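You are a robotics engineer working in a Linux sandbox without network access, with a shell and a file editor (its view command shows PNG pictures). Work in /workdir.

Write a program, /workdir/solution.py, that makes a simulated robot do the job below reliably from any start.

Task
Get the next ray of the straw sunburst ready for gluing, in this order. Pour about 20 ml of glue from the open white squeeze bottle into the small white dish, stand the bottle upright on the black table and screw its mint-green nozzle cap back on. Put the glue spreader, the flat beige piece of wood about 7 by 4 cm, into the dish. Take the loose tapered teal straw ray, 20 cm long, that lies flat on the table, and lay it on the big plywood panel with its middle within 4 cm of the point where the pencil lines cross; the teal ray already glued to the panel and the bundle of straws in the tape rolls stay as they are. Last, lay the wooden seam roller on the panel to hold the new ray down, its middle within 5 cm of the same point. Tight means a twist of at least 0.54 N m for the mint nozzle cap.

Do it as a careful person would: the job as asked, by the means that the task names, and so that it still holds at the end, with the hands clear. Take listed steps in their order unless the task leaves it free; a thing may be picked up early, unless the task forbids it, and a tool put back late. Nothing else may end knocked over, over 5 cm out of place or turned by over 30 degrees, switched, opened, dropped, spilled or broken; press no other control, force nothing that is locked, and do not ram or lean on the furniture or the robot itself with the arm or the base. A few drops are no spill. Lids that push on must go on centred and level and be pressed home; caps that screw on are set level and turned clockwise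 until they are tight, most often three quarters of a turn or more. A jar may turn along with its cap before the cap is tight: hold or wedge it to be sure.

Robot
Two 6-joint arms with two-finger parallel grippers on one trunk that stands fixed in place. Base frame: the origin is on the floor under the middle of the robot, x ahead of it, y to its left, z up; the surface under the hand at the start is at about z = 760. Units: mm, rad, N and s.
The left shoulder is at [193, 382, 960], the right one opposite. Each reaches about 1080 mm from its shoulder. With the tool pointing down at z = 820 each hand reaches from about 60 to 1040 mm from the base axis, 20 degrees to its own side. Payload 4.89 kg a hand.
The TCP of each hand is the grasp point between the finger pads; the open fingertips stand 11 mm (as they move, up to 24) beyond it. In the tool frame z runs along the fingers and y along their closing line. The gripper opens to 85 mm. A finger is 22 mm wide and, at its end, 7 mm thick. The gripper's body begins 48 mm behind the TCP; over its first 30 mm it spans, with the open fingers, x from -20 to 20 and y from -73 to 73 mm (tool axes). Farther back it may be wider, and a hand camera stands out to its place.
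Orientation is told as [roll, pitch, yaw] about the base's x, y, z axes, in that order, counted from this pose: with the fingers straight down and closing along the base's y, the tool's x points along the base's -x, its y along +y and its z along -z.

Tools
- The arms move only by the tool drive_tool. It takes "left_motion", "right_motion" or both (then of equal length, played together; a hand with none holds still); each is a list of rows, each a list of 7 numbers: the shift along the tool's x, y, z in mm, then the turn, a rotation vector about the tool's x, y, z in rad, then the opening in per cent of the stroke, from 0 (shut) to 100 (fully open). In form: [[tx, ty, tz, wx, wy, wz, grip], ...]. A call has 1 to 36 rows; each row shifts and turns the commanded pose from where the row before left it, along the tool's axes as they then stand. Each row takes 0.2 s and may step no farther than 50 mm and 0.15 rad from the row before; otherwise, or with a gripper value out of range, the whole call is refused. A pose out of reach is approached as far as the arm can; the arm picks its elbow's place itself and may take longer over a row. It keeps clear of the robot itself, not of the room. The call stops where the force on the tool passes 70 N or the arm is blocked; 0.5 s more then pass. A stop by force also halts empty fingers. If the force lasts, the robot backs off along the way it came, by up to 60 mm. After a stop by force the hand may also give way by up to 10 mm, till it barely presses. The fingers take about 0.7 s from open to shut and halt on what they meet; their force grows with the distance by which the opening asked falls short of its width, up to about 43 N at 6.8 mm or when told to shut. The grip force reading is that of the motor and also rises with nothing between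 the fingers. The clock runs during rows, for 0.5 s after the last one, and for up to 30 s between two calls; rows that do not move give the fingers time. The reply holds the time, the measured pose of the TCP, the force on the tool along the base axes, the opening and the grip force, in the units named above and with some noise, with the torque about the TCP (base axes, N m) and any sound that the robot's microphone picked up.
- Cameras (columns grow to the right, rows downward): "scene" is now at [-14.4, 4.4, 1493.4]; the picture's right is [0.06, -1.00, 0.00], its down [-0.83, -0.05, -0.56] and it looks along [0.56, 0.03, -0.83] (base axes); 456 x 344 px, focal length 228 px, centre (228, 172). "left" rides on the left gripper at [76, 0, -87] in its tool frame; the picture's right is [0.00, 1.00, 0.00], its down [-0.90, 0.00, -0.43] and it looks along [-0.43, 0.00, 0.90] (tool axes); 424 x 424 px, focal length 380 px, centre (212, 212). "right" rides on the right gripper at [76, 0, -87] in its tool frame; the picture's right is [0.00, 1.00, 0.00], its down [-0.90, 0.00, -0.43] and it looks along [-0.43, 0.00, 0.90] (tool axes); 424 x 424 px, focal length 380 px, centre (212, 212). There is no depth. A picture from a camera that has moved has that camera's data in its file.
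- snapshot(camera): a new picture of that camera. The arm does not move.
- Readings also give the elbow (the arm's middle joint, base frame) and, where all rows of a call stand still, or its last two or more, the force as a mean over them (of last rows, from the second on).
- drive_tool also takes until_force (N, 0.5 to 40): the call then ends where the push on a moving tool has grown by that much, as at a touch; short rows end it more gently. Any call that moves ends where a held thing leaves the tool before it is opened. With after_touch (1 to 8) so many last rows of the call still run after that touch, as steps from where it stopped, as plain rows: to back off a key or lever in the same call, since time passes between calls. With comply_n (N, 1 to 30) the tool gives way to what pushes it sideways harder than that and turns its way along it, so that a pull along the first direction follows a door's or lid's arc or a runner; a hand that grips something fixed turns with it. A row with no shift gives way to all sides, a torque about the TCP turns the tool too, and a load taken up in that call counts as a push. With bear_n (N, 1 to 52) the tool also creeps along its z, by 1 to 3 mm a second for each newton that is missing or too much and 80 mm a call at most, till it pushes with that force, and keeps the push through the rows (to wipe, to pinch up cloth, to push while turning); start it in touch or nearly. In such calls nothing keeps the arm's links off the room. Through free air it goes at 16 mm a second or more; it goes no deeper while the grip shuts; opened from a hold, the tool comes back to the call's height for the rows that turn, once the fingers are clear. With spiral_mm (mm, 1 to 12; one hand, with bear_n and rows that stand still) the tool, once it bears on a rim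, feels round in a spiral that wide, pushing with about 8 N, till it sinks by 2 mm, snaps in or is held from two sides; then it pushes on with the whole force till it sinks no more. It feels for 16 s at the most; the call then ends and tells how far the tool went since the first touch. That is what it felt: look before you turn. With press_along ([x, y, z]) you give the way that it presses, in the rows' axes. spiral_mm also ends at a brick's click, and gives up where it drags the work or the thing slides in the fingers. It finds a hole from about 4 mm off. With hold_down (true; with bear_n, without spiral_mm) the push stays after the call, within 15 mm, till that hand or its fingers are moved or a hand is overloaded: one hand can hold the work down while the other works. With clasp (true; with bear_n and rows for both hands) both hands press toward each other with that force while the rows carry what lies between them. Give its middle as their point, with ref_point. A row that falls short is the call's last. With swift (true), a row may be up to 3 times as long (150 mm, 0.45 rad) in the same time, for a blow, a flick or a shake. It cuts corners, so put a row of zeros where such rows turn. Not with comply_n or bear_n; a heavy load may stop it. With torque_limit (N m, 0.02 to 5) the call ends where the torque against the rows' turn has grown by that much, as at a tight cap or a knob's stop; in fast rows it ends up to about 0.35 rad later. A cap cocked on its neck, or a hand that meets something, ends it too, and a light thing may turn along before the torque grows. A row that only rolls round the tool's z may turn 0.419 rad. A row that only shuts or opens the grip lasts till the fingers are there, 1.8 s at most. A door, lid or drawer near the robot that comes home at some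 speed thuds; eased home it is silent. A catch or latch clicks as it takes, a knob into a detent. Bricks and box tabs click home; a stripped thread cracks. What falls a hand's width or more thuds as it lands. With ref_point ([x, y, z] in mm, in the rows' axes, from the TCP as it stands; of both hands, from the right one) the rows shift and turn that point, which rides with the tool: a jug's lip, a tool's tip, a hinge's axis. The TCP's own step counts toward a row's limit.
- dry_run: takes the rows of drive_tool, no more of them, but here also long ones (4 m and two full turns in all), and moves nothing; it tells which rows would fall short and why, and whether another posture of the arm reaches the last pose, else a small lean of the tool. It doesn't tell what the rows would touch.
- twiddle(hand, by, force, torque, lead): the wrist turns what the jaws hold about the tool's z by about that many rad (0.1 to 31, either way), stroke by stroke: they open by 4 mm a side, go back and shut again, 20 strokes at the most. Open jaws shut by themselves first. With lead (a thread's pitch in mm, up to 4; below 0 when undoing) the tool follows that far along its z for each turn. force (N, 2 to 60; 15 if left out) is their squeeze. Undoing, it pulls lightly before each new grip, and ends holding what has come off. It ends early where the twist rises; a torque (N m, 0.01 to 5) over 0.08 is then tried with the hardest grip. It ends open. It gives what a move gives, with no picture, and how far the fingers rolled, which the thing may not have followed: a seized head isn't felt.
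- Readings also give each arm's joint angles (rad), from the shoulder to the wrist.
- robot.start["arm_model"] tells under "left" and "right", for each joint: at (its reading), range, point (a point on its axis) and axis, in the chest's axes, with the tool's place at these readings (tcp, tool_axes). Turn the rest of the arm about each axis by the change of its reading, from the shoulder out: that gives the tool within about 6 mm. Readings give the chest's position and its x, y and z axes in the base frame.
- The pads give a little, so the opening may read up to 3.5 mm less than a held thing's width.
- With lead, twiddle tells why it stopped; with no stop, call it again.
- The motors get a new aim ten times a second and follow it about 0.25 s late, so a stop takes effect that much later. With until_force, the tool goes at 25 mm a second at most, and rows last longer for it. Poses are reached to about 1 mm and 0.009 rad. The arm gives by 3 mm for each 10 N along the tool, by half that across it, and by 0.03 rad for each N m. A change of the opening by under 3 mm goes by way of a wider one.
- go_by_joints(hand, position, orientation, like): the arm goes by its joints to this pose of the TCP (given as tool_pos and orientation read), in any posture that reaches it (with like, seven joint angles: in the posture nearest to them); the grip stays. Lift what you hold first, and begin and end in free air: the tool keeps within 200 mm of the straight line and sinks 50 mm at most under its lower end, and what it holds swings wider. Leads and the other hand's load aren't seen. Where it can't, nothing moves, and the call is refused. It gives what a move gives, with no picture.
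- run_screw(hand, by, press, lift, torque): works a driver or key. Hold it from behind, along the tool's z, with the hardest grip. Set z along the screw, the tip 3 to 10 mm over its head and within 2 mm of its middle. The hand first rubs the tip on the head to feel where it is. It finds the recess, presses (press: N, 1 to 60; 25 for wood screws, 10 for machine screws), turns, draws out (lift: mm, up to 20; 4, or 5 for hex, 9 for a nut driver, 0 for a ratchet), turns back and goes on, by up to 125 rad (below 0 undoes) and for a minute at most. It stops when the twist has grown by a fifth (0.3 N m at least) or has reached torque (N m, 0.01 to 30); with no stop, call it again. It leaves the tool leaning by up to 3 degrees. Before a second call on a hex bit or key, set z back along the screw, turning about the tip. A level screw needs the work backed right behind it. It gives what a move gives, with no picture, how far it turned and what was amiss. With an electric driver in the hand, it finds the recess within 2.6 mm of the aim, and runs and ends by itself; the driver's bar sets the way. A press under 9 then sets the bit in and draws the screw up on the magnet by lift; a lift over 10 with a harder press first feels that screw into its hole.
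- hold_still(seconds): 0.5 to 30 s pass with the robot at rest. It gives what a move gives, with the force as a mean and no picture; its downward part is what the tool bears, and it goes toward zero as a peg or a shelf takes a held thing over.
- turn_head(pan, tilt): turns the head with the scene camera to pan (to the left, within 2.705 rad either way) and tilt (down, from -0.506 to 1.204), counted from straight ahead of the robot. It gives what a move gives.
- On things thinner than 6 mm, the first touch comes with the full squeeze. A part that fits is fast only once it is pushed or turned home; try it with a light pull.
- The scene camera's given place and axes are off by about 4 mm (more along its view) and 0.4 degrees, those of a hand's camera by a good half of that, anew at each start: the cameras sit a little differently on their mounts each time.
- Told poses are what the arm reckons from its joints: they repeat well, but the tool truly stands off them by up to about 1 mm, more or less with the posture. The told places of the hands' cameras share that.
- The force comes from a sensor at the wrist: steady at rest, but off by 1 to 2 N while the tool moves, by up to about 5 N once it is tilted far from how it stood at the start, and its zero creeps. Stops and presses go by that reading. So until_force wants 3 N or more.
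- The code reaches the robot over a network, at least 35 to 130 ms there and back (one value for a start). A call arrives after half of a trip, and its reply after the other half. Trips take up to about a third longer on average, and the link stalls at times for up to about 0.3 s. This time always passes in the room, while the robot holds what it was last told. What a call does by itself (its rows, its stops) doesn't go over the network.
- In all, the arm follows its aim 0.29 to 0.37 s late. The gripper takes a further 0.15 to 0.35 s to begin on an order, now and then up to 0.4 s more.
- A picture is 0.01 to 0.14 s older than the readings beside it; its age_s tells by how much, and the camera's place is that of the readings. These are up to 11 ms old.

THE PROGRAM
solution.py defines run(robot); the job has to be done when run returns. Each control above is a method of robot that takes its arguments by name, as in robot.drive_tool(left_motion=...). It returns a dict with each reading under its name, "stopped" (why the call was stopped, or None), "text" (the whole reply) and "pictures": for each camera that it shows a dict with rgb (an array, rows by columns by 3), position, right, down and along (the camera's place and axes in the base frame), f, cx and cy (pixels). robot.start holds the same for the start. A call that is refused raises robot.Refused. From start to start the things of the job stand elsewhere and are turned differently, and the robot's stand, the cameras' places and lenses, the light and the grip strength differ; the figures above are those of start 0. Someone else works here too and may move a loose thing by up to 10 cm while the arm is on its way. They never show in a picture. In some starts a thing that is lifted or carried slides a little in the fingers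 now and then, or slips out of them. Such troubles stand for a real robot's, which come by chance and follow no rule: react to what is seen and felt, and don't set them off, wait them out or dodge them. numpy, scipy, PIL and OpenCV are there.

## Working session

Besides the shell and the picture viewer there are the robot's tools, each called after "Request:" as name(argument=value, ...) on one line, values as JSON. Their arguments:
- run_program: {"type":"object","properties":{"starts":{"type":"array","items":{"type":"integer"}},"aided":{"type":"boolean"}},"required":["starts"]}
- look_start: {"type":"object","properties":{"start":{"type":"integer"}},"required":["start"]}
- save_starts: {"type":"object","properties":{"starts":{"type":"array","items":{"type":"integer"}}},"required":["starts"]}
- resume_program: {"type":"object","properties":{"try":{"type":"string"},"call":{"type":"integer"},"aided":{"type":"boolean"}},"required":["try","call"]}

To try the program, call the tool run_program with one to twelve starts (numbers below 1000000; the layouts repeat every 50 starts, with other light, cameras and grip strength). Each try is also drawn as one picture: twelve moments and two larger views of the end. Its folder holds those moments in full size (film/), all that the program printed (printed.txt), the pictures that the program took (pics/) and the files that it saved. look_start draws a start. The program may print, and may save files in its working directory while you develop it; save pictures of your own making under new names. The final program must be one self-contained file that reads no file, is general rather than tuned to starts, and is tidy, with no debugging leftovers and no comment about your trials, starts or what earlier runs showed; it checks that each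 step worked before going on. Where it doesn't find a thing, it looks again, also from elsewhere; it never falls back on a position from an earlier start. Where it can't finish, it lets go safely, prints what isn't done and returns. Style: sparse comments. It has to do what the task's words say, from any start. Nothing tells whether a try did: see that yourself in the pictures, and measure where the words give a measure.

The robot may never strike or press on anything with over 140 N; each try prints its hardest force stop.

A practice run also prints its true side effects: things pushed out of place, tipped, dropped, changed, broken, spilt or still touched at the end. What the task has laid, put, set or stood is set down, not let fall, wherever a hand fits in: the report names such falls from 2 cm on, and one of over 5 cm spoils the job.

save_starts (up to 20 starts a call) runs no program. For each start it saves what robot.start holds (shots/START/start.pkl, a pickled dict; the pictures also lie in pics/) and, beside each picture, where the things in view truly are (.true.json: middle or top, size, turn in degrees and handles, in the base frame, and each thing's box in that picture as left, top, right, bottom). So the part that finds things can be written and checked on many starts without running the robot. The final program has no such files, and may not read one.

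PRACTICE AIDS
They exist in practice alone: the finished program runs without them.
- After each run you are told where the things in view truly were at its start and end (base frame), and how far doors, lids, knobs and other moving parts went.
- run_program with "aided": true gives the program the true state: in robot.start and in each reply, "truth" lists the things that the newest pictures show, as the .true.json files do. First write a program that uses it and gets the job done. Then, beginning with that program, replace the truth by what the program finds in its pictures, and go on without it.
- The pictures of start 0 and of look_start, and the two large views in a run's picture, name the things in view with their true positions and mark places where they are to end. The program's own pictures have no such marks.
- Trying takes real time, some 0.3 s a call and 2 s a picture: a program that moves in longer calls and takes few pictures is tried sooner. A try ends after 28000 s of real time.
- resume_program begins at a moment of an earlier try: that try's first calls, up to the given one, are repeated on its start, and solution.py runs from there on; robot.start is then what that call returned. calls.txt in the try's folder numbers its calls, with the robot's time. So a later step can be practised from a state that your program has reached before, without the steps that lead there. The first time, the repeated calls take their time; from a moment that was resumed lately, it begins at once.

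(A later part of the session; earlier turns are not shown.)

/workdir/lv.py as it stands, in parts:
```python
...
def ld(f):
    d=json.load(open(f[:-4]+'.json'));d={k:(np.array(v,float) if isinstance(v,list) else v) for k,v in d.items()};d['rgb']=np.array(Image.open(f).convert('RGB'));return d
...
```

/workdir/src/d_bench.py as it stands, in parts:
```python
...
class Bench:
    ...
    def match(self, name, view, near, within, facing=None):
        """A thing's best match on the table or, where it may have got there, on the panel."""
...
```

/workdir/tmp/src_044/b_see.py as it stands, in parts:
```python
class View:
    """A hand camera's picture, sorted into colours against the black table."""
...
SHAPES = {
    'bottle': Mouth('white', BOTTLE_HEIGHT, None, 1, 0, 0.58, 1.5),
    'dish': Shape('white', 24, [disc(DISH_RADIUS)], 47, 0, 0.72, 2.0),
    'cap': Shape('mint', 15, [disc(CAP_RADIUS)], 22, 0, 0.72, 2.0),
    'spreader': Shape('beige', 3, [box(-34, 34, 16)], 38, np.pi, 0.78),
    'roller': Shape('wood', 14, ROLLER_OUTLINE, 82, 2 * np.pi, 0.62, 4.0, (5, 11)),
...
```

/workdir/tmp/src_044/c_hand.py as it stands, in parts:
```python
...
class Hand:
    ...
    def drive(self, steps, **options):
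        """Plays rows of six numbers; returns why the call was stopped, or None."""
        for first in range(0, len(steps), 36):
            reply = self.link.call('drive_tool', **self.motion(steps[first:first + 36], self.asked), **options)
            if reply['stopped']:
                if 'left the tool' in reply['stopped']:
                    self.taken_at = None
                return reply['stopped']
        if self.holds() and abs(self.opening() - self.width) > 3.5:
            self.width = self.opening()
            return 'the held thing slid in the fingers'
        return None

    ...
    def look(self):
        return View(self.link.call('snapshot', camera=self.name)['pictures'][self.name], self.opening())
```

Request:
run_program(starts=[402,407,410,412,419,421,426,429,435,446])

```text
start 402: the program ran to its end; ended at 480 s after 257 calls; force stops 0; side effects: none; picture: runs/044_start402/film.png
truly, at the start (base frame, mm): white glue bottle middle [614.0, 620.0, 833.0], turned -49.0 degrees; white glue dish middle [727.0, 635.0, 774.0], turned -89.0 degrees; black work table top [810.0, 250.0, 760.0], turned 90.0 degrees; veneer glue spreader middle [850.0, 575.0, 762.0], turned -90.0 degrees; cut teal ray middle [650.0, -80.0, 760.0], its own corners [[750.0, -84.0, 760.0], [550.0, -71.0, 760.0], [550.0, -80.0, 760.0], [750.0, -85.0, 760.0]], 100% lying open; pencilled plywood panel middle [749.0, 249.0, 765.0], turned 135.0 degrees; wooden seam roller middle [830.0, 59.0, 773.0], turned 135.0 degrees; mint nozzle cap middle [560.0, 470.0, 786.0], turned 90.0 degrees; masking tape roll middle [706.0, 490.0, 814.0], turned -70.0 degrees; masking tape roll middle [706.0, 489.0, 778.0], turned 160.0 degrees; veneer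 slip middle [634.0, 34.0, 760.0], turned 92.0 degrees; red glue brush middle [620.0, 725.0, 764.0], turned 6.0 degrees; white straightedge middle [722.0, 380.0, 773.0], turned 90.0 degrees
truly, at the end (base frame, mm): white glue bottle middle [553.0, 313.0, 833.0], turned -157.0 degrees; white glue dish middle [727.0, 635.0, 774.0], turned -89.0 degrees; black work table top [810.0, 250.0, 760.0], turned 90.0 degrees; cut teal ray middle [755.0, 246.0, 769.0], its own corners [[813.0, 328.0, 769.0], [702.0, 162.0, 769.0], [695.0, 167.0, 769.0], [812.0, 328.0, 769.0]], 100% lying open; pencilled plywood panel middle [749.0, 249.0, 765.0], turned 135.0 degrees; wooden seam roller middle [760.0, 242.0, 783.0], turned -35.0 degrees; mint nozzle cap middle [553.0, 313.0, 919.0], turned -4.0 degrees; seam roller wheel middle [793.0, 300.0, 784.0], turned to -1.2 degrees (shut 0.0, open 360.0); white straightedge middle [722.0, 380.0, 773.0], turned 90.0 degrees; masking tape roll middle [706.0, 490.0, 814.0], turned -70.0 degrees; masking tape roll middle [706.0, 489.0, 778.0], turned 160.0 degrees; masking tape roll middle [900.0, -60.0, 886.0], turned 70.0 degrees; long teal straw middle [927.0, -50.0, 884.0], its own corners [[873.0, -42.0, 760.0], [994.0, -67.0, 1001.0], [994.0, -59.0, 1001.0], [873.0, -34.0, 761.0]], 82% lying open; masking tape roll middle [901.0, -58.0, 850.0], turned -30.0 degrees; long teal straw middle [934.0, -63.0, 892.0], its own corners [[864.0, -51.0, 760.0], [1022.0, -87.0, 1011.0], [1024.0, -79.0, 1011.0], [866.0, -43.0, 760.0]], 93% lying open; masking tape roll middle [899.0, -62.0, 814.0], turned -130.0 degrees
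truly, parts that move: press platen slides from 0 (shut) to 58 (open) mm: 0 at the start, 0 to 0 on the way, 0 at the end; press hand wheel turns from 0 (shut) to 2088 (open) degrees: 0 at the start, 0 to 0 on the way, 0 at the end; seam roller wheel turns from 0 (shut) to 360 (open) degrees: -1.4 at the start, -1.8 to -1.2 on the way, -1.2 at the end
All done.

start 407: the program ran to its end; ended at 484 s after 252 calls; force stops 0; side effects: none; picture: runs/044_start407/film.png
truly, at the start (base frame, mm): white glue bottle middle [521.0, 593.0, 833.0], turned -158.0 degrees; white glue dish middle [706.0, 591.0, 774.0], turned 174.0 degrees; black work table top [760.0, 200.0, 760.0], turned 90.0 degrees; veneer glue spreader middle [821.0, 500.0, 762.0], turned -128.0 degrees; cut teal ray middle [600.0, -130.0, 760.0], its own corners [[700.0, -134.0, 760.0], [500.0, -121.0, 760.0], [500.0, -130.0, 760.0], [700.0, -135.0, 760.0]], 100% lying open; pencilled plywood panel middle [699.0, 199.0, 765.0], turned 135.0 degrees; wooden seam roller middle [780.0, 9.0, 773.0], turned 135.0 degrees; red glue brush middle [570.0, 675.0, 764.0], turned 6.0 degrees; mint nozzle cap middle [510.0, 420.0, 786.0], turned 90.0 degrees; press platen middle [585.0, 935.0, 858.0], slid to 0.0 (shut 0.0, open 58.0); masking tape roll middle [656.0, 440.0, 814.0], turned -70.0 degrees; masking tape roll middle [656.0, 439.0, 778.0], turned 160.0 degrees; veneer slip middle [584.0, -16.0, 760.0], turned 92.0 degrees
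truly, at the end (base frame, mm): white glue bottle middle [503.0, 264.0, 833.0], turned 112.0 degrees; white glue dish middle [706.0, 591.0, 774.0], turned 174.0 degrees; black work table top [760.0, 200.0, 760.0], turned 90.0 degrees; veneer glue spreader middle [706.0, 591.0, 775.0], turned 180.0 degrees; cut teal ray middle [705.0, 195.0, 769.0], its own corners [[762.0, 277.0, 769.0], [652.0, 110.0, 769.0], [644.0, 115.0, 769.0], [761.0, 278.0, 769.0]], 100% lying open; pencilled plywood panel middle [699.0, 199.0, 765.0], turned 135.0 degrees; wooden seam roller middle [708.0, 187.0, 783.0], turned -34.0 degrees; mint nozzle cap middle [503.0, 264.0, 919.0], turned 8.0 degrees; seam roller wheel middle [740.0, 246.0, 784.0], turned to -9.0 degrees (shut 0.0, open 360.0); white straightedge middle [672.0, 330.0, 773.0], turned 90.0 degrees; masking tape roll middle [656.0, 440.0, 814.0], turned -70.0 degrees; masking tape roll middle [656.0, 439.0, 778.0], turned 160.0 degrees; masking tape roll middle [850.0, -110.0, 886.0], turned 70.0 degrees; long teal straw middle [877.0, -100.0, 884.0], its own corners [[823.0, -92.0, 760.0], [944.0, -117.0, 1001.0], [944.0, -109.0, 1001.0], [823.0, -84.0, 761.0]], 82% lying open; masking tape roll middle [851.0, -108.0, 850.0], turned -30.0 degrees; long teal straw middle [884.0, -113.0, 892.0], its own corners [[814.0, -101.0, 760.0], [972.0, -137.0, 1011.0], [974.0, -129.0, 1011.0], [816.0, -93.0, 760.0]], 93% lying open
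truly, parts that move: press platen slides from 0 (shut) to 58 (open) mm: 0 at the start, 0 to 0 on the way, 0 at the end; press hand wheel turns from 0 (shut) to 2088 (open) degrees: 0 at the start, 0 to 0 on the way, 0 at the end; seam roller wheel turns from 0 (shut) to 360 (open) degrees: -1.4 at the start, -9 to -1.4 on the way, -9 at the end
All done.

start 410: the program ran to its end; ended at 475 s after 263 calls; force stops 0; side effects: spreader doesn't lie flat; picture: runs/044_start410/film.png
truly, at the start (base frame, mm): white glue bottle middle [441.0, 594.0, 833.0], turned 74.0 degrees; white glue dish middle [704.0, 655.0, 774.0], turned 120.0 degrees; black work table top [710.0, 250.0, 760.0], turned 90.0 degrees; veneer glue spreader middle [783.0, 544.0, 762.0], turned -19.0 degrees; cut teal ray middle [550.0, -80.0, 760.0], its own corners [[650.0, -84.0, 760.0], [450.0, -71.0, 760.0], [450.0, -80.0, 760.0], [650.0, -85.0, 760.0]], 100% lying open; pencilled plywood panel middle [649.0, 249.0, 765.0], turned 135.0 degrees; wooden seam roller middle [730.0, 59.0, 773.0], turned 135.0 degrees; veneer slip middle [534.0, 34.0, 760.0], turned 92.0 degrees; seam roller wheel middle [688.0, 8.0, 775.0], turned to -1.4 degrees (shut 0.0, open 360.0); masking tape roll middle [800.0, -60.0, 886.0], turned 70.0 degrees; long teal straw middle [827.0, -50.0, 884.0], its own corners [[773.0, -42.0, 760.0], [894.0, -67.0, 1001.0], [894.0, -59.0, 1001.0], [773.0, -34.0, 761.0]], 82% lying open; masking tape roll middle [801.0, -58.0, 850.0], turned -30.0 degrees; long teal straw middle [834.0, -63.0, 892.0], its own corners [[764.0, -51.0, 760.0], [922.0, -87.0, 1011.0], [924.0, -79.0, 1011.0], [766.0, -43.0, 760.0]], 93% lying open; long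 teal straw middle [825.0, -82.0, 889.0], its own corners [[764.0, -70.0, 761.0], [899.0, -109.0, 1008.0], [902.0, -101.0, 1008.0], [767.0, -62.0, 760.0]], 91% lying open; long teal straw middle [841.0, -75.0, 896.0], its own corners [[763.0, -60.0, 760.0], [947.0, -107.0, 1009.0], [950.0, -99.0, 1009.0], [765.0, -52.0, 760.0]], 100% lying open; masking tape roll middle [799.0, -62.0, 814.0], turned -130.0 degrees
truly, at the end (base frame, mm): white glue bottle middle [452.0, 315.0, 833.0], turned 35.0 degrees; white glue dish middle [704.0, 655.0, 774.0], turned 120.0 degrees; black work table top [710.0, 250.0, 760.0], turned 90.0 degrees; veneer glue spreader middle [704.0, 657.0, 773.0], turned 172.0 degrees; cut teal ray middle [661.0, 238.0, 769.0], its own corners [[723.0, 316.0, 769.0], [603.0, 156.0, 769.0], [596.0, 162.0, 769.0], [723.0, 316.0, 769.0]], 100% lying open; pencilled plywood panel middle [649.0, 249.0, 765.0], turned 135.0 degrees; wooden seam roller middle [661.0, 243.0, 783.0], turned 141.0 degrees; mint nozzle cap middle [452.0, 315.0, 919.0], turned 9.0 degrees; seam roller wheel middle [625.0, 187.0, 784.0], turned to 0.1 degrees (shut 0.0, open 360.0); white straightedge middle [622.0, 380.0, 773.0], turned 90.0 degrees; masking tape roll middle [606.0, 490.0, 814.0], turned -70.0 degrees; masking tape roll middle [606.0, 489.0, 778.0], turned 160.0 degrees; masking tape roll middle [800.0, -60.0, 886.0], turned 70.0 degrees; long teal straw middle [827.0, -50.0, 884.0], its own corners [[773.0, -42.0, 760.0], [894.0, -67.0, 1001.0], [894.0, -59.0, 1001.0], [773.0, -34.0, 761.0]], 82% lying open; masking tape roll middle [801.0, -58.0, 850.0], turned -30.0 degrees; long teal straw middle [834.0, -63.0, 892.0], its own corners [[764.0, -51.0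, 760.0], [922.0, -87.0, 1011.0], [924.0, -79.0, 1011.0], [766.0, -43.0, 760.0]], 93% lying open
truly, parts that move: seam roller wheel turns from 0 (shut) to 360 (open) degrees: -1.4 at the start, -1.7 to 0.1 on the way, 0.1 at the end; press platen slides from 0 (shut) to 58 (open) mm: 0 at the start, 0 to 0 on the way, 0 at the end; press hand wheel turns from 0 (shut) to 2088 (open) degrees: 0 at the start, 0 to 0 on the way, 0 at the end
All done.

start 412: the program ran to its end; ended at 557 s after 302 calls; force stops 0; side effects: none; picture: runs/044_start412/film.png
truly, at the start (base frame, mm): white glue bottle middle [565.0, 805.0, 833.0], turned 20.0 degrees; white glue dish middle [659.0, 629.0, 774.0], turned 98.0 degrees; black work table top [710.0, 250.0, 760.0], turned 90.0 degrees; veneer glue spreader middle [765.0, 610.0, 762.0], turned 129.0 degrees; cut teal ray middle [550.0, -80.0, 760.0], its own corners [[650.0, -84.0, 760.0], [450.0, -71.0, 760.0], [450.0, -80.0, 760.0], [650.0, -85.0, 760.0]], 100% lying open; pencilled plywood panel middle [649.0, 249.0, 765.0], turned 135.0 degrees; wooden seam roller middle [730.0, 59.0, 773.0], turned 135.0 degrees; veneer slip middle [534.0, 34.0, 760.0], turned 92.0 degrees; seam roller wheel middle [688.0, 8.0, 775.0], turned to -1.4 degrees (shut 0.0, open 360.0); masking tape roll middle [800.0, -60.0, 886.0], turned 70.0 degrees; long teal straw middle [827.0, -50.0, 884.0], its own corners [[773.0, -42.0, 760.0], [894.0, -67.0, 1001.0], [894.0, -59.0, 1001.0], [773.0, -34.0, 761.0]], 82% lying open; masking tape roll middle [801.0, -58.0, 850.0], turned -30.0 degrees
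truly, at the end (base frame, mm): white glue bottle middle [449.0, 309.0, 833.0], turned -100.0 degrees; white glue dish middle [659.0, 629.0, 774.0], turned 98.0 degrees; black work table top [710.0, 250.0, 760.0], turned 90.0 degrees; veneer glue spreader middle [659.0, 629.0, 775.0], turned 0.0 degrees; cut teal ray middle [665.0, 234.0, 769.0], its own corners [[735.0, 305.0, 769.0], [598.0, 159.0, 769.0], [592.0, 165.0, 769.0], [734.0, 306.0, 769.0]], 100% lying open; pencilled plywood panel middle [649.0, 249.0, 765.0], turned 135.0 degrees; wooden seam roller middle [664.0, 242.0, 783.0], turned 134.0 degrees; mint nozzle cap middle [449.0, 309.0, 919.0], turned 22.0 degrees; seam roller wheel middle [620.0, 191.0, 784.0], turned to -22.3 degrees (shut 0.0, open 360.0); white straightedge middle [622.0, 380.0, 773.0], turned 90.0 degrees; masking tape roll middle [606.0, 490.0, 814.0], turned -70.0 degrees; masking tape roll middle [606.0, 489.0, 778.0], turned 160.0 degrees; masking tape roll middle [800.0, -60.0, 886.0], turned 70.0 degrees; long teal straw middle [827.0, -50.0, 884.0], its own corners [[773.0, -42.0, 760.0], [894.0, -67.0, 1001.0], [894.0, -59.0, 1001.0], [773.0, -34.0, 761.0]], 82% lying open; masking tape roll middle [801.0, -58.0, 850.0], turned -30.0 degrees; long teal straw middle [834.0, -63.0, 892.0], its own corners [[764.0, -51.0, 760.0], [922.0, -87.0, 1011.0], [924.0, -79.0, 1011.0], [766.0, -43.0, 760.0]], 93% lying open
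truly, parts that move: seam roller wheel turns from 0 (shut) to 360 (open) degrees: -1.4 at the start, -23.1 to -1.4 on the way, -22.3 at the end; press hand wheel turns from 0 (shut) to 2088 (open) degrees: 0 at the start, 0 to 0 on the way, 0 at the end; press platen slides from 0 (shut) to 58 (open) mm: 0 at the start, 0 to 0 on the way, 0 at the end
Trouble: the left hand did not get through: the held thing slid in the fingers.
All done.

start 419: the program ran to its end; ended at 512 s after 283 calls; force stops 0; side effects: spreader doesn't lie flat; picture: runs/044_start419/film.png
truly, at the start (base frame, mm): white glue bottle middle [498.0, 514.0, 833.0], turned -144.0 degrees; white glue dish middle [754.0, 578.0, 774.0], turned 7.0 degrees; black work table top [760.0, 150.0, 760.0], turned 90.0 degrees; veneer glue spreader middle [790.0, 432.0, 762.0], turned 98.0 degrees; cut teal ray middle [600.0, -180.0, 760.0], its own corners [[700.0, -184.0, 760.0], [500.0, -171.0, 760.0], [500.0, -180.0, 760.0], [700.0, -185.0, 760.0]], 100% lying open; pencilled plywood panel middle [699.0, 149.0, 765.0], turned 135.0 degrees; wooden seam roller middle [570.0, -136.0, 773.0], turned -94.0 degrees; veneer slip middle [584.0, -66.0, 760.0], turned 92.0 degrees; masking tape roll middle [656.0, 390.0, 814.0], turned -70.0 degrees; seam roller wheel middle [637.0, -134.0, 775.0], turned to -1.4 degrees (shut 0.0, open 360.0); red glue brush middle [570.0, 625.0, 764.0], turned 6.0 degrees; straw sliver middle [654.0, 389.0, 787.0], its own corners [[674.0, 356.0, 760.0], [632.0, 418.0, 817.0], [635.0, 420.0, 817.0], [677.0, 358.0, 760.0]], 100% lying open; mint nozzle cap middle [510.0, 370.0, 786.0], turned 90.0 degrees; masking tape roll middle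 [656.0, 389.0, 778.0], turned 160.0 degrees; straw sliver middle [675.0, 396.0, 761.0], its own corners [[687.0, 374.0, 760.0], [669.0, 420.0, 760.0], [664.0, 418.0, 760.0], [681.0, 372.0, 760.0]], 100% lying open; white straightedge middle [672.0, 280.0, 773.0], turned 90.0 degrees
truly, at the end (base frame, mm): white glue bottle middle [504.0, 215.0, 833.0], turned -175.0 degrees; white glue dish middle [754.0, 578.0, 774.0], turned 8.0 degrees; black work table top [760.0, 150.0, 760.0], turned 90.0 degrees; veneer glue spreader middle [762.0, 568.0, 778.0], turned 5.0 degrees; cut teal ray middle [704.0, 133.0, 769.0], its own corners [[763.0, 214.0, 769.0], [641.0, 56.0, 769.0], [648.0, 51.0, 769.0], [764.0, 213.0, 769.0]], 100% lying open; pencilled plywood panel middle [699.0, 149.0, 765.0], turned 135.0 degrees; wooden seam roller middle [712.0, 126.0, 782.0], turned -32.0 degrees; mint nozzle cap middle [504.0, 215.0, 919.0], turned 37.0 degrees; seam roller wheel middle [741.0, 185.0, 784.0], turned to -6.8 degrees (shut 0.0, open 360.0); white straightedge middle [672.0, 280.0, 773.0], turned 90.0 degrees; masking tape roll middle [656.0, 390.0, 814.0], turned -70.0 degrees; masking tape roll middle [656.0, 389.0, 778.0], turned 160.0 degrees; masking tape roll middle [850.0, -160.0, 886.0], turned 70.0 degrees; long teal straw middle [877.0, -150.0, 884.0], its own corners [[823.0, -142.0, 760.0], [944.0, -167.0, 1001.0], [944.0, -159.0, 1001.0], [823.0, -134.0, 761.0]], 82% lying open; masking tape roll middle [851.0, -158.0, 850.0], turned -30.0 degrees; long teal straw middle [884.0, -163.0, 892.0], its own corners [[814.0, -151.0, 760.0], [972.0, -187.0, 1011.0], [974.0, -179.0, 1011.0], [816.0, -143.0, 760.0]], 93% lying open
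truly, parts that move: seam roller wheel turns from 0 (shut) to 360 (open) degrees: -1.4 at the start, -6.8 to -1.4 on the way, -6.8 at the end; press platen slides from 0 (shut) to 58 (open) mm: 0 at the start, 0 to 0 on the way, 0 at the end; press hand wheel turns from 0 (shut) to 2088 (open) degrees: 0 at the start, 0 to 0 on the way, 0 at the end
Trouble: the left hand did not get through: stopped in row 24 (left hand): the held thing left the tool; the commanded pose is now the measured one.
All done.

start 421: the program ran to its end; ended at 1016 s after 471 calls; force stops 0; side effects: none; picture: runs/044_start421/film.png
truly, at the start (base frame, mm): white glue bottle middle [532.0, 462.0, 833.0], turned 172.0 degrees; white glue dish middle [660.0, 535.0, 774.0], turned 104.0 degrees; black work table top [760.0, 150.0, 760.0], turned 90.0 degrees; veneer glue spreader middle [833.0, 496.0, 762.0], turned 30.0 degrees; cut teal ray middle [600.0, -180.0, 760.0], its own corners [[700.0, -184.0, 760.0], [500.0, -171.0, 760.0], [500.0, -180.0, 760.0], [700.0, -185.0, 760.0]], 100% lying open; pencilled plywood panel middle [699.0, 149.0, 765.0], turned 135.0 degrees; wooden seam roller middle [1000.0, 34.0, 773.0], turned -152.0 degrees; mint nozzle cap middle [510.0, 370.0, 786.0], turned 90.0 degrees; masking tape roll middle [656.0, 390.0, 814.0], turned -70.0 degrees; veneer slip middle [584.0, -66.0, 760.0], turned 92.0 degrees; straw sliver middle [654.0, 389.0, 787.0], its own corners [[674.0, 356.0, 760.0], [632.0, 418.0, 817.0], [635.0, 420.0, 817.0], [677.0, 358.0, 760.0]], 100% lying open; masking tape roll middle [656.0, 389.0, 778.0], turned 160.0 degrees; red glue brush middle [570.0, 625.0, 764.0], turned 6.0 degrees; straw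 sliver middle [675.0, 396.0, 761.0], its own corners [[687.0, 374.0, 760.0], [669.0, 420.0, 760.0], [664.0, 418.0, 760.0], [681.0, 372.0, 760.0]], 100% lying open; masking tape roll middle [850.0, -160.0, 886.0], turned 70.0 degrees; white straightedge middle [672.0, 280.0, 773.0], turned 90.0 degrees
truly, at the end (base frame, mm): white glue bottle middle [500.0, 215.0, 833.0], turned 110.0 degrees; white glue dish middle [660.0, 535.0, 774.0], turned 104.0 degrees; black work table top [760.0, 150.0, 760.0], turned 90.0 degrees; veneer glue spreader middle [660.0, 536.0, 776.0], turned 0.0 degrees; cut teal ray middle [709.0, 139.0, 769.0], its own corners [[774.0, 215.0, 769.0], [647.0, 60.0, 769.0], [640.0, 66.0, 769.0], [773.0, 215.0, 769.0]], 100% lying open; pencilled plywood panel middle [699.0, 149.0, 765.0], turned 135.0 degrees; wooden seam roller middle [706.0, 143.0, 783.0], turned 138.0 degrees; mint nozzle cap middle [500.0, 215.0, 919.0], turned -6.0 degrees; seam roller wheel middle [667.0, 89.0, 784.0], turned to -0.1 degrees (shut 0.0, open 360.0); white straightedge middle [672.0, 280.0, 773.0], turned 90.0 degrees; masking tape roll middle [656.0, 390.0, 814.0], turned -70.0 degrees; masking tape roll middle [656.0, 389.0, 778.0], turned 160.0 degrees; masking tape roll middle [850.0, -160.0, 886.0], turned 70.0 degrees; long teal straw middle [877.0, -150.0, 884.0], its own corners [[823.0, -142.0, 760.0], [944.0, -167.0, 1001.0], [944.0, -159.0, 1001.0], [823.0, -134.0, 761.0]], 82% lying open; masking tape roll middle [851.0, -158.0, 850.0], turned -30.0 degrees; long teal straw middle [884.0, -163.0, 892.0], its own corners [[814.0, -151.0, 760.0], [972.0, -187.0, 1011.0], [974.0, -179.0, 1011.0], [816.0, -143.0, 760.0]], 93% lying open
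truly, parts that move: press platen slides from 0 (shut) to 58 (open) mm: 0 at the start, 0 to 0 on the way, 0 at the end; press hand wheel turns from 0 (shut) to 2088 (open) degrees: 0 at the start, 0 to 0 on the way, 0 at the end; seam roller wheel turns from 0 (shut) to 360 (open) degrees: -1.4 at the start, -2.3 to -0.1 on the way, -0.1 at the end
Trouble: the bottle could not be held.
Trouble: the bottle could not be held.
All done.

start 426: the program ran to its end; ended at 466 s after 254 calls; force stops 0; side effects: none; picture: runs/044_start426/film.png
truly, at the start (base frame, mm): white glue bottle middle [595.0, 523.0, 833.0], turned 100.0 degrees; white glue dish middle [770.0, 550.0, 774.0], turned 90.0 degrees; black work table top [810.0, 150.0, 760.0], turned 90.0 degrees; veneer glue spreader middle [882.0, 529.0, 762.0], turned 42.0 degrees; cut teal ray middle [650.0, -180.0, 760.0], its own corners [[750.0, -184.0, 760.0], [550.0, -171.0, 760.0], [550.0, -180.0, 760.0], [750.0, -185.0, 760.0]], 100% lying open; pencilled plywood panel middle [749.0, 149.0, 765.0], turned 135.0 degrees; wooden seam roller middle [830.0, -41.0, 773.0], turned 135.0 degrees; mint nozzle cap middle [560.0, 370.0, 786.0], turned 90.0 degrees; masking tape roll middle [706.0, 390.0, 814.0], turned -70.0 degrees; red glue brush middle [620.0, 625.0, 764.0], turned 6.0 degrees; straw sliver middle [704.0, 389.0, 787.0], its own corners [[724.0, 356.0, 760.0], [682.0, 418.0, 817.0], [685.0, 420.0, 817.0], [727.0, 358.0, 760.0]], 100% lying open; masking tape roll middle [706.0, 389.0, 778.0], turned 160.0 degrees; straw sliver middle [725.0, 396.0, 761.0], its own corners [[737.0, 374.0, 760.0], [719.0, 420.0, 760.0], [714.0, 418.0, 760.0], [731.0, 372.0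, 760.0]], 100% lying open; press hand wheel middle [641.0, 885.0, 1016.0], turned to 0.0 degrees (shut 0.0, open 2088.0); veneer slip middle [634.0, -66.0, 760.0], turned 92.0 degrees; white straightedge middle [722.0, 280.0, 773.0], turned 90.0 degrees
truly, at the end (base frame, mm): white glue bottle middle [552.0, 210.0, 833.0], turned 34.0 degrees; black work table top [810.0, 150.0, 760.0], turned 90.0 degrees; cut teal ray middle [767.0, 132.0, 769.0], its own corners [[835.0, 206.0, 769.0], [697.0, 61.0, 769.0], [703.0, 55.0, 769.0], [836.0, 205.0, 769.0]], 100% lying open; pencilled plywood panel middle [749.0, 149.0, 765.0], turned 135.0 degrees; wooden seam roller middle [771.0, 125.0, 783.0], turned -41.0 degrees; mint nozzle cap middle [552.0, 210.0, 919.0], turned 2.0 degrees; seam roller wheel middle [810.0, 179.0, 784.0], turned to -0.9 degrees (shut 0.0, open 360.0); white straightedge middle [722.0, 280.0, 773.0], turned 90.0 degrees; masking tape roll middle [706.0, 390.0, 814.0], turned -70.0 degrees; masking tape roll middle [706.0, 389.0, 778.0], turned 160.0 degrees; masking tape roll middle [900.0, -160.0, 886.0], turned 70.0 degrees; long teal straw middle [927.0, -150.0, 884.0], its own corners [[873.0, -142.0, 760.0], [994.0, -167.0, 1001.0], [994.0, -159.0, 1001.0], [873.0, -134.0, 761.0]], 82% lying open; masking tape roll middle [901.0, -158.0, 850.0], turned -30.0 degrees; long teal straw middle [934.0, -163.0, 892.0], its own corners [[864.0, -151.0, 760.0], [1022.0, -187.0, 1011.0], [1024.0, -179.0, 1011.0], [866.0, -143.0, 760.0]], 93% lying open; masking tape roll middle [899.0, -162.0, 814.0], turned -130.0 degrees; long teal straw middle [925.0, -182.0, 889.0], its own corners [[864.0, -170.0, 761.0], [999.0, -209.0, 1008.0], [1002.0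, -201.0, 1008.0], [867.0, -162.0, 760.0]], 91% lying open
truly, parts that move: press hand wheel turns from 0 (shut) to 2088 (open) degrees: 0 at the start, 0 to 0 on the way, 0 at the end; press platen slides from 0 (shut) to 58 (open) mm: 0 at the start, 0 to 0 on the way, 0 at the end; seam roller wheel turns from 0 (shut) to 360 (open) degrees: -1.4 at the start, -1.9 to -0.9 on the way, -0.9 at the end
All done.

start 429: the program ran to its end; ended at 497 s after 278 calls; force stops 0; side effects: none; picture: runs/044_start429/film.png
truly, at the start (base frame, mm): white glue bottle middle [523.0, 582.0, 833.0], turned 53.0 degrees; white glue dish middle [700.0, 615.0, 774.0], turned 37.0 degrees; black work table top [710.0, 200.0, 760.0], turned 90.0 degrees; veneer glue spreader middle [760.0, 480.0, 762.0], turned 90.0 degrees; cut teal ray middle [550.0, -130.0, 760.0], its own corners [[650.0, -134.0, 760.0], [450.0, -121.0, 760.0], [450.0, -130.0, 760.0], [650.0, -135.0, 760.0]], 100% lying open; pencilled plywood panel middle [649.0, 199.0, 765.0], turned 135.0 degrees; wooden seam roller middle [730.0, 9.0, 773.0], turned 135.0 degrees; mint nozzle cap middle [460.0, 420.0, 786.0], turned 90.0 degrees; veneer slip middle [534.0, -16.0, 760.0], turned 92.0 degrees; masking tape roll middle [606.0, 440.0, 814.0], turned -70.0 degrees; straw sliver middle [604.0, 439.0, 787.0], its own corners [[624.0, 406.0, 760.0], [582.0, 468.0, 817.0], [585.0, 470.0, 817.0], [627.0, 408.0, 760.0]], 100% lying open; masking tape roll middle [606.0, 439.0, 778.0], turned 160.0 degrees
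truly, at the end (base frame, mm): white glue bottle middle [449.0, 267.0, 833.0], turned -26.0 degrees; white glue dish middle [701.0, 615.0, 774.0], turned 35.0 degrees; black work table top [710.0, 200.0, 760.0], turned 90.0 degrees; cut teal ray middle [649.0, 178.0, 769.0], its own corners [[744.0, 207.0, 769.0], [555.0, 144.0, 769.0], [552.0, 153.0, 769.0], [744.0, 208.0, 769.0]], 100% lying open; pencilled plywood panel middle [649.0, 199.0, 765.0], turned 135.0 degrees; wooden seam roller middle [656.0, 178.0, 783.0], turned -74.0 degrees; mint nozzle cap middle [449.0, 267.0, 919.0], turned -7.0 degrees; seam roller wheel middle [718.0, 202.0, 784.0], turned to -1.8 degrees (shut 0.0, open 360.0); white straightedge middle [622.0, 330.0, 773.0], turned 90.0 degrees; masking tape roll middle [606.0, 440.0, 814.0], turned -70.0 degrees; masking tape roll middle [606.0, 439.0, 778.0], turned 160.0 degrees; masking tape roll middle [800.0, -110.0, 886.0], turned 70.0 degrees; long teal straw middle [827.0, -100.0, 884.0], its own corners [[773.0, -92.0, 760.0], [894.0, -117.0, 1001.0], [894.0, -109.0, 1001.0], [773.0, -84.0, 761.0]], 82% lying open; masking tape roll middle [801.0, -108.0, 850.0], turned -30.0 degrees; long teal straw middle [834.0, -113.0, 892.0], its own corners [[764.0, -101.0, 760.0], [922.0, -137.0, 1011.0], [924.0, -129.0, 1011.0], [766.0, -93.0, 760.0]], 93% lying open; masking tape roll middle [799.0, -112.0, 814.0], turned -130.0 degrees
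truly, parts that move: press platen slides from 0 (shut) to 58 (open) mm: 0 at the start, 0 to 0 on the way, 0 at the end; press hand wheel turns from 0 (shut) to 2088 (open) degrees: 0 at the start, 0 to 0 on the way, 0 at the end; seam roller wheel turns from 0 (shut) to 360 (open) degrees: -1.4 at the start, -2.1 to -1.4 on the way, -1.8 at the end
All done.

start 435: the program ran to its end; ended at 494 s after 244 calls; force stops 0; side effects: none; picture: runs/044_start435/film.png
truly, at the start (base frame, mm): white glue bottle middle [600.0, 590.0, 833.0], turned 51.0 degrees; white glue dish middle [720.0, 600.0, 774.0], turned 90.0 degrees; black work table top [760.0, 200.0, 760.0], turned 90.0 degrees; veneer glue spreader middle [839.0, 485.0, 762.0], turned 107.0 degrees; cut teal ray middle [600.0, -130.0, 760.0], its own corners [[700.0, -134.0, 760.0], [500.0, -121.0, 760.0], [500.0, -130.0, 760.0], [700.0, -135.0, 760.0]], 100% lying open; pencilled plywood panel middle [699.0, 199.0, 765.0], turned 135.0 degrees; wooden seam roller middle [780.0, 9.0, 773.0], turned 135.0 degrees; veneer slip middle [584.0, -16.0, 760.0], turned 92.0 degrees; mint nozzle cap middle [510.0, 420.0, 786.0], turned 90.0 degrees; masking tape roll middle [656.0, 440.0, 814.0], turned -70.0 degrees; seam roller wheel middle [738.0, -42.0, 775.0], turned to -1.4 degrees (shut 0.0, open 360.0); masking tape roll middle [850.0, -110.0, 886.0], turned 70.0 degrees; straw sliver middle [654.0, 439.0, 787.0], its own corners [[673.0, 406.0, 760.0], [632.0, 468.0, 817.0], [635.0, 471.0, 817.0], [677.0, 409.0, 760.0]], 100% lying open; masking tape roll middle [656.0, 439.0, 778.0], turned 160.0 degrees; long teal straw middle [877.0, -100.0, 884.0], its own corners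 [[823.0, -92.0, 760.0], [944.0, -117.0, 1001.0], [944.0, -109.0, 1001.0], [823.0, -84.0, 761.0]], 82% lying open; masking tape roll middle [851.0, -107.0, 850.0], turned -30.0 degrees
truly, at the end (base frame, mm): white glue bottle middle [498.0, 267.0, 833.0], turned -40.0 degrees; white glue dish middle [720.0, 600.0, 774.0], turned 90.0 degrees; black work table top [760.0, 200.0, 760.0], turned 90.0 degrees; veneer glue spreader middle [720.0, 601.0, 775.0], turned 1.0 degrees; cut teal ray middle [709.0, 187.0, 769.0], its own corners [[772.0, 265.0, 769.0], [649.0, 107.0, 769.0], [642.0, 112.0, 769.0], [771.0, 266.0, 769.0]], 100% lying open; pencilled plywood panel middle [699.0, 199.0, 765.0], turned 135.0 degrees; wooden seam roller middle [714.0, 190.0, 783.0], turned -40.0 degrees; mint nozzle cap middle [498.0, 267.0, 919.0], turned 9.0 degrees; seam roller wheel middle [752.0, 245.0, 784.0], turned to -2.1 degrees (shut 0.0, open 360.0); white straightedge middle [672.0, 330.0, 773.0], turned 90.0 degrees; masking tape roll middle [656.0, 440.0, 814.0], turned -70.0 degrees; masking tape roll middle [656.0, 439.0, 778.0], turned 160.0 degrees; masking tape roll middle [850.0, -110.0, 886.0], turned 70.0 degrees; long teal straw middle [877.0, -100.0, 884.0], its own corners [[823.0, -92.0, 760.0], [944.0, -117.0, 1001.0], [944.0, -109.0, 1001.0], [823.0, -84.0, 761.0]], 82% lying open; masking tape roll middle [851.0, -107.0, 850.0], turned -30.0 degrees; long teal straw middle [884.0, -112.0, 892.0], its own corners [[814.0, -100.0, 760.0], [973.0, -137.0, 1011.0], [974.0, -128.0, 1011.0], [816.0, -92.0, 760.0]], 93% lying open
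truly, parts that move: seam roller wheel turns from 0 (shut) to 360 (open) degrees: -1.4 at the start, -2.2 to -1.4 on the way, -2.1 at the end; press hand wheel turns from 0 (shut) to 2088 (open) degrees: 0 at the start, 0 to 0 on the way, 0 at the end; press platen slides from 0 (shut) to 58 (open) mm: 0 at the start, 0 to 0 on the way, 0 at the end
All done.

start 446: the program ran to its end; ended at 800 s after 431 calls; force stops 0; side effects: none; picture: runs/044_start446/film.png
truly, at the start (base frame, mm): white glue bottle middle [492.0, 563.0, 833.0], turned 18.0 degrees; white glue dish middle [801.0, 612.0, 774.0], turned -32.0 degrees; black work table top [760.0, 200.0, 760.0], turned 90.0 degrees; veneer glue spreader middle [877.0, 462.0, 762.0], turned -4.0 degrees; cut teal ray middle [600.0, -130.0, 760.0], its own corners [[700.0, -134.0, 760.0], [500.0, -121.0, 760.0], [500.0, -130.0, 760.0], [700.0, -135.0, 760.0]], 100% lying open; pencilled plywood panel middle [699.0, 199.0, 765.0], turned 135.0 degrees; wooden seam roller middle [584.0, -79.0, 773.0], turned -97.0 degrees; veneer slip middle [584.0, -16.0, 760.0], turned 92.0 degrees; seam roller wheel middle [650.0, -82.0, 775.0], turned to -1.4 degrees (shut 0.0, open 360.0); masking tape roll middle [850.0, -110.0, 886.0], turned 70.0 degrees; mint nozzle cap middle [510.0, 420.0, 786.0], turned 90.0 degrees; masking tape roll middle [851.0, -108.0, 850.0], turned -30.0 degrees; long teal straw middle [877.0, -100.0, 884.0], its own corners [[823.0, -92.0, 760.0], [944.0, -117.0, 1001.0], [944.0, -109.0, 1001.0], [823.0, -84.0, 761.0]], 82% lying open; long teal straw middle [884.0, -113.0, 892.0], its own corners [[814.0, -101.0, 760.0], [972.0, -137.0, 1011.0], [974.0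, -129.0, 1011.0], [816.0, -93.0, 760.0]], 93% lying open; long teal straw middle [875.0, -132.0, 889.0], its own corners [[814.0, -120.0, 761.0], [949.0, -159.0, 1008.0], [952.0, -151.0, 1008.0], [817.0, -112.0, 760.0]], 91% lying open; long teal straw middle [891.0, -125.0, 896.0], its own corners [[813.0, -110.0, 760.0], [997.0, -157.0, 1009.0], [1000.0, -149.0, 1009.0], [815.0, -102.0, 760.0]], 100% lying open
truly, at the end (base frame, mm): white glue bottle middle [500.0, 264.0, 833.0], turned -56.0 degrees; white glue dish middle [801.0, 612.0, 774.0], turned -32.0 degrees; black work table top [760.0, 200.0, 760.0], turned 90.0 degrees; veneer glue spreader middle [801.0, 612.0, 775.0], turned -119.0 degrees; cut teal ray middle [600.0, -130.0, 760.0], its own corners [[700.0, -134.0, 760.0], [500.0, -121.0, 760.0], [500.0, -130.0, 760.0], [700.0, -135.0, 760.0]], 100% lying open; pencilled plywood panel middle [699.0, 199.0, 765.0], turned 135.0 degrees; wooden seam roller middle [584.0, -79.0, 773.0], turned -97.0 degrees; press hand wheel middle [591.0, 935.0, 1016.0], turned to 0.0 degrees (shut 0.0, open 2088.0); mint nozzle cap middle [500.0, 264.0, 919.0], turned -6.0 degrees; red glue brush middle [570.0, 675.0, 764.0], turned 6.0 degrees
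truly, parts that move: seam roller wheel turns from 0 (shut) to 360 (open) degrees: -1.4 at the start, -1.4 to -1.4 on the way, -1.4 at the end; press hand wheel turns from 0 (shut) to 2088 (open) degrees: 0 at the start, 0 to 0 on the way, 0 at the end; press platen slides from 0 (shut) to 58 (open) mm: 0 at the start, 0 to 0 on the way, 0 at the end
Trouble: the ray could not be slid to the table's edge.
Trouble: the ray could not be slid to the table's edge.
Trouble: the ray could not be slid to the table's edge.
Trouble: the ray could not be slid to the table's edge.
Not done: lay the ray; lay the roller on the ray.
```

```bash
cd /workdir; for s in 446 410 419; do ls runs/044_start$s/pics/*.png | sed 's/.*\///;s/.png//' | awk -F_ '$1>200' | tr '\n' ' '; echo; done; sed -n 195,290p runs/044_start446/calls.txt | tr '\n' ';' | sed 's/drive_tool/d/g;s/snapshot/S/g'
```

```text
215_left 217_left 219_left 221_left 229_left 235_left 238_left 242_right 244_right 247_right 249_right 251_right 253_right 256_right 259_right 261_right 264_right 266_right 268_right 271_right 274_right 276_right 279_right 281_right 283_right 286_right 289_right 291_right 294_right 296_right 302_right 304_right 306_right 308_right 310_right 312_right 315_right 318_right 320_right 323_right 325_right 327_right 330_right 332_right 335_right 338_right 340_right 342_right 345_right 347_right 349_right 353_right 355_right 360_right 362_right 364_right 366_right 369_right 371_right 374_right 376_right 378_right 381_right 383_right 385_right 389_right 391_right 393_right 396_right 398_right 400_right 403_right 405_right 408_right 411_right 413_right 418_right 420_right 422_right 424_right 427_right 429_right 432_right 434_right 436_right 439_right 441_right 443_right 446_right 449_right 451_right 454_right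 456_right 458_right 461_right 463_right 465_right 468_right 470_right 
223_left 225_left 227_left 229_left 237_left 243_left 246_left 250_right 254_left 257_right 259_right 266_right 282_left 285_left 287_left 300_left 
210_left 212_left 214_left 218_right 221_left 223_left 226_left 235_left 238_left 247_left 250_left 264_left 266_left 270_right 273_right 275_right 277_right 283_right 300_left 303_right 307_left 320_left 
195 341.0 s d;196 343.9 s d;197 344.8 s d;198 346.3 s d;199 347.8 s d;200 353.4 s d;201 353.5 s S;202 355.0 s d;203 356.3 s d;204 358.4 s d;205 359.9 s d;206 364.4 s d;207 364.4 s S;208 367.6 s d;209 367.7 s S;210 369.3 s d;211 373.6 s d;212 377.7 s d;213 377.8 s S;214 382.4 s d;215 382.5 s S;216 387.3 s d;217 387.4 s S;218 389.9 s d;219 390.0 s S;220 394.8 s d;221 394.9 s S;222 399.4 s d;223 399.4 s S;224 401.5 s d;225 403.1 s d;226 403.2 s S;227 408.1 s d;228 408.1 s S;229 412.6 s d;230 412.6 s S;231 414.6 s d;232 416.3 s d;233 416.4 s S;234 421.1 s d;235 421.2 s S;236 425.5 s d;237 425.6 s S;238 427.4 s d;239 429.1 s d;240 429.2 s S;241 433.8 s d;242 433.8 s S;243 438.2 s d;244 438.3 s S;245 440.3 s d;246 442.0 s d;247 442.1 s S;248 446.9 s d;249 447.0 s S;250 451.4 s d;251 451.4 s S;252 453.5 s d;253 455.2 s d;254 455.2 s S;255 460.0 s d;256 460.0 s S;257 464.4 s d;258 464.5 s S;259 466.3 s d;260 468.0 s d;261 468.0 s S;262 472.7 s d;263 472.8 s S;264 475.4 s d;265 476.3 s d;266 480.6 s d;267 484.7 s d;268 484.7 s S;269 489.4 s d;270 489.5 s S;271 494.2 s d;272 494.3 s S;273 496.6 s d;274 496.6 s S;275 501.4 s d;276 501.5 s S;277 505.9 s d;278 506.0 s S;279 507.8 s d;280 509.5 s d;281 509.6 s S;282 514.4 s d;283 514.4 s S;284 518.8 s d;285 518.8 s S;286 520.7 s d;287 522.4 s d;288 522.4 s S;289 527.1 s d;290 527.2 s S;
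```

```bash
cd /workdir; python3 - <<'E'
from PIL import Image
fs=['446/pics/242_right','446/pics/244_right','446/pics/251_right','446/pics/253_right','410/pics/229_left','410/pics/237_left','410/pics/243_left','419/pics/214_left','419/pics/221_left','419/pics/223_left','419/pics/226_left','419/pics/235_left']
im=Image.new('RGB',(424*4,424*3))
for i,f in enumerate(fs):
    im.paste(Image.open(f'runs/044_start{f}.png'),(424*(i%4),424*(i//4)))
im.save('tmp.png')
E
cat > rq5.py <<'E'
from lv import *
for f in ('242','244','249','251','253','256','261'):
    v=View(ld(f'runs/044_start446/pics/{f}_right.png'),85)
    print(f,v.origin,SHAPES['ray'].match(v,np.array([600.,-130]),40),SHAPES['roller'].match(v,np.array([590.,-80]),40))
E
python3 rq5.py
```

```text
242 [ 490.6 -189.9 1179.1] (np.float32(0.36830387), array([ 602., -129.]), np.float64(6.237623762376239)) (np.float32(0.9301187), array([591.33, -70.67]), np.float64(6.185365853658537))
244 [ 506.9  -50.1 1178.8] (np.float32(0.5184137), array([ 601., -131.]), np.float64(6.225742574257427)) (np.float32(0.93561685), array([591.33, -73.33]), np.float64(6.146341463414634))
249 [ 490.5 -189.1 1177.8] (np.float32(0.36842087), array([ 601., -129.]), np.float64(6.237623762376239)) (np.float32(0.94750154), array([591.33, -70.67]), np.float64(6.185365853658537))
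251 [ 503.4  -48.9 1178.2] (np.float32(0.46983474), array([ 601., -131.]), np.float64(6.225742574257427)) (np.float32(0.9153377), array([590.  , -73.33]), np.float64(6.1658536585365855))
253 [ 500.3 -124.1  968.5] (np.float32(0.17473309), array([ 598., -129.]), np.float64(6.225742574257427)) (np.float32(0.6537976), array([594.  , -74.67]), np.float64(6.185365853658537))
256 [ 490.1 -190.  1177.7] (np.float32(0.3792871), array([ 601., -129.]), np.float64(6.237623762376239)) (np.float32(0.9399458), array([591.33, -70.67]), np.float64(6.1658536585365855))
261 [ 501.1 -123.9  967.9] (np.float32(0.17321898), array([ 599., -129.]), np.float64(6.225742574257427)) (np.float32(0.66500396), array([594.  , -74.67]), np.float64(6.185365853658537))
```

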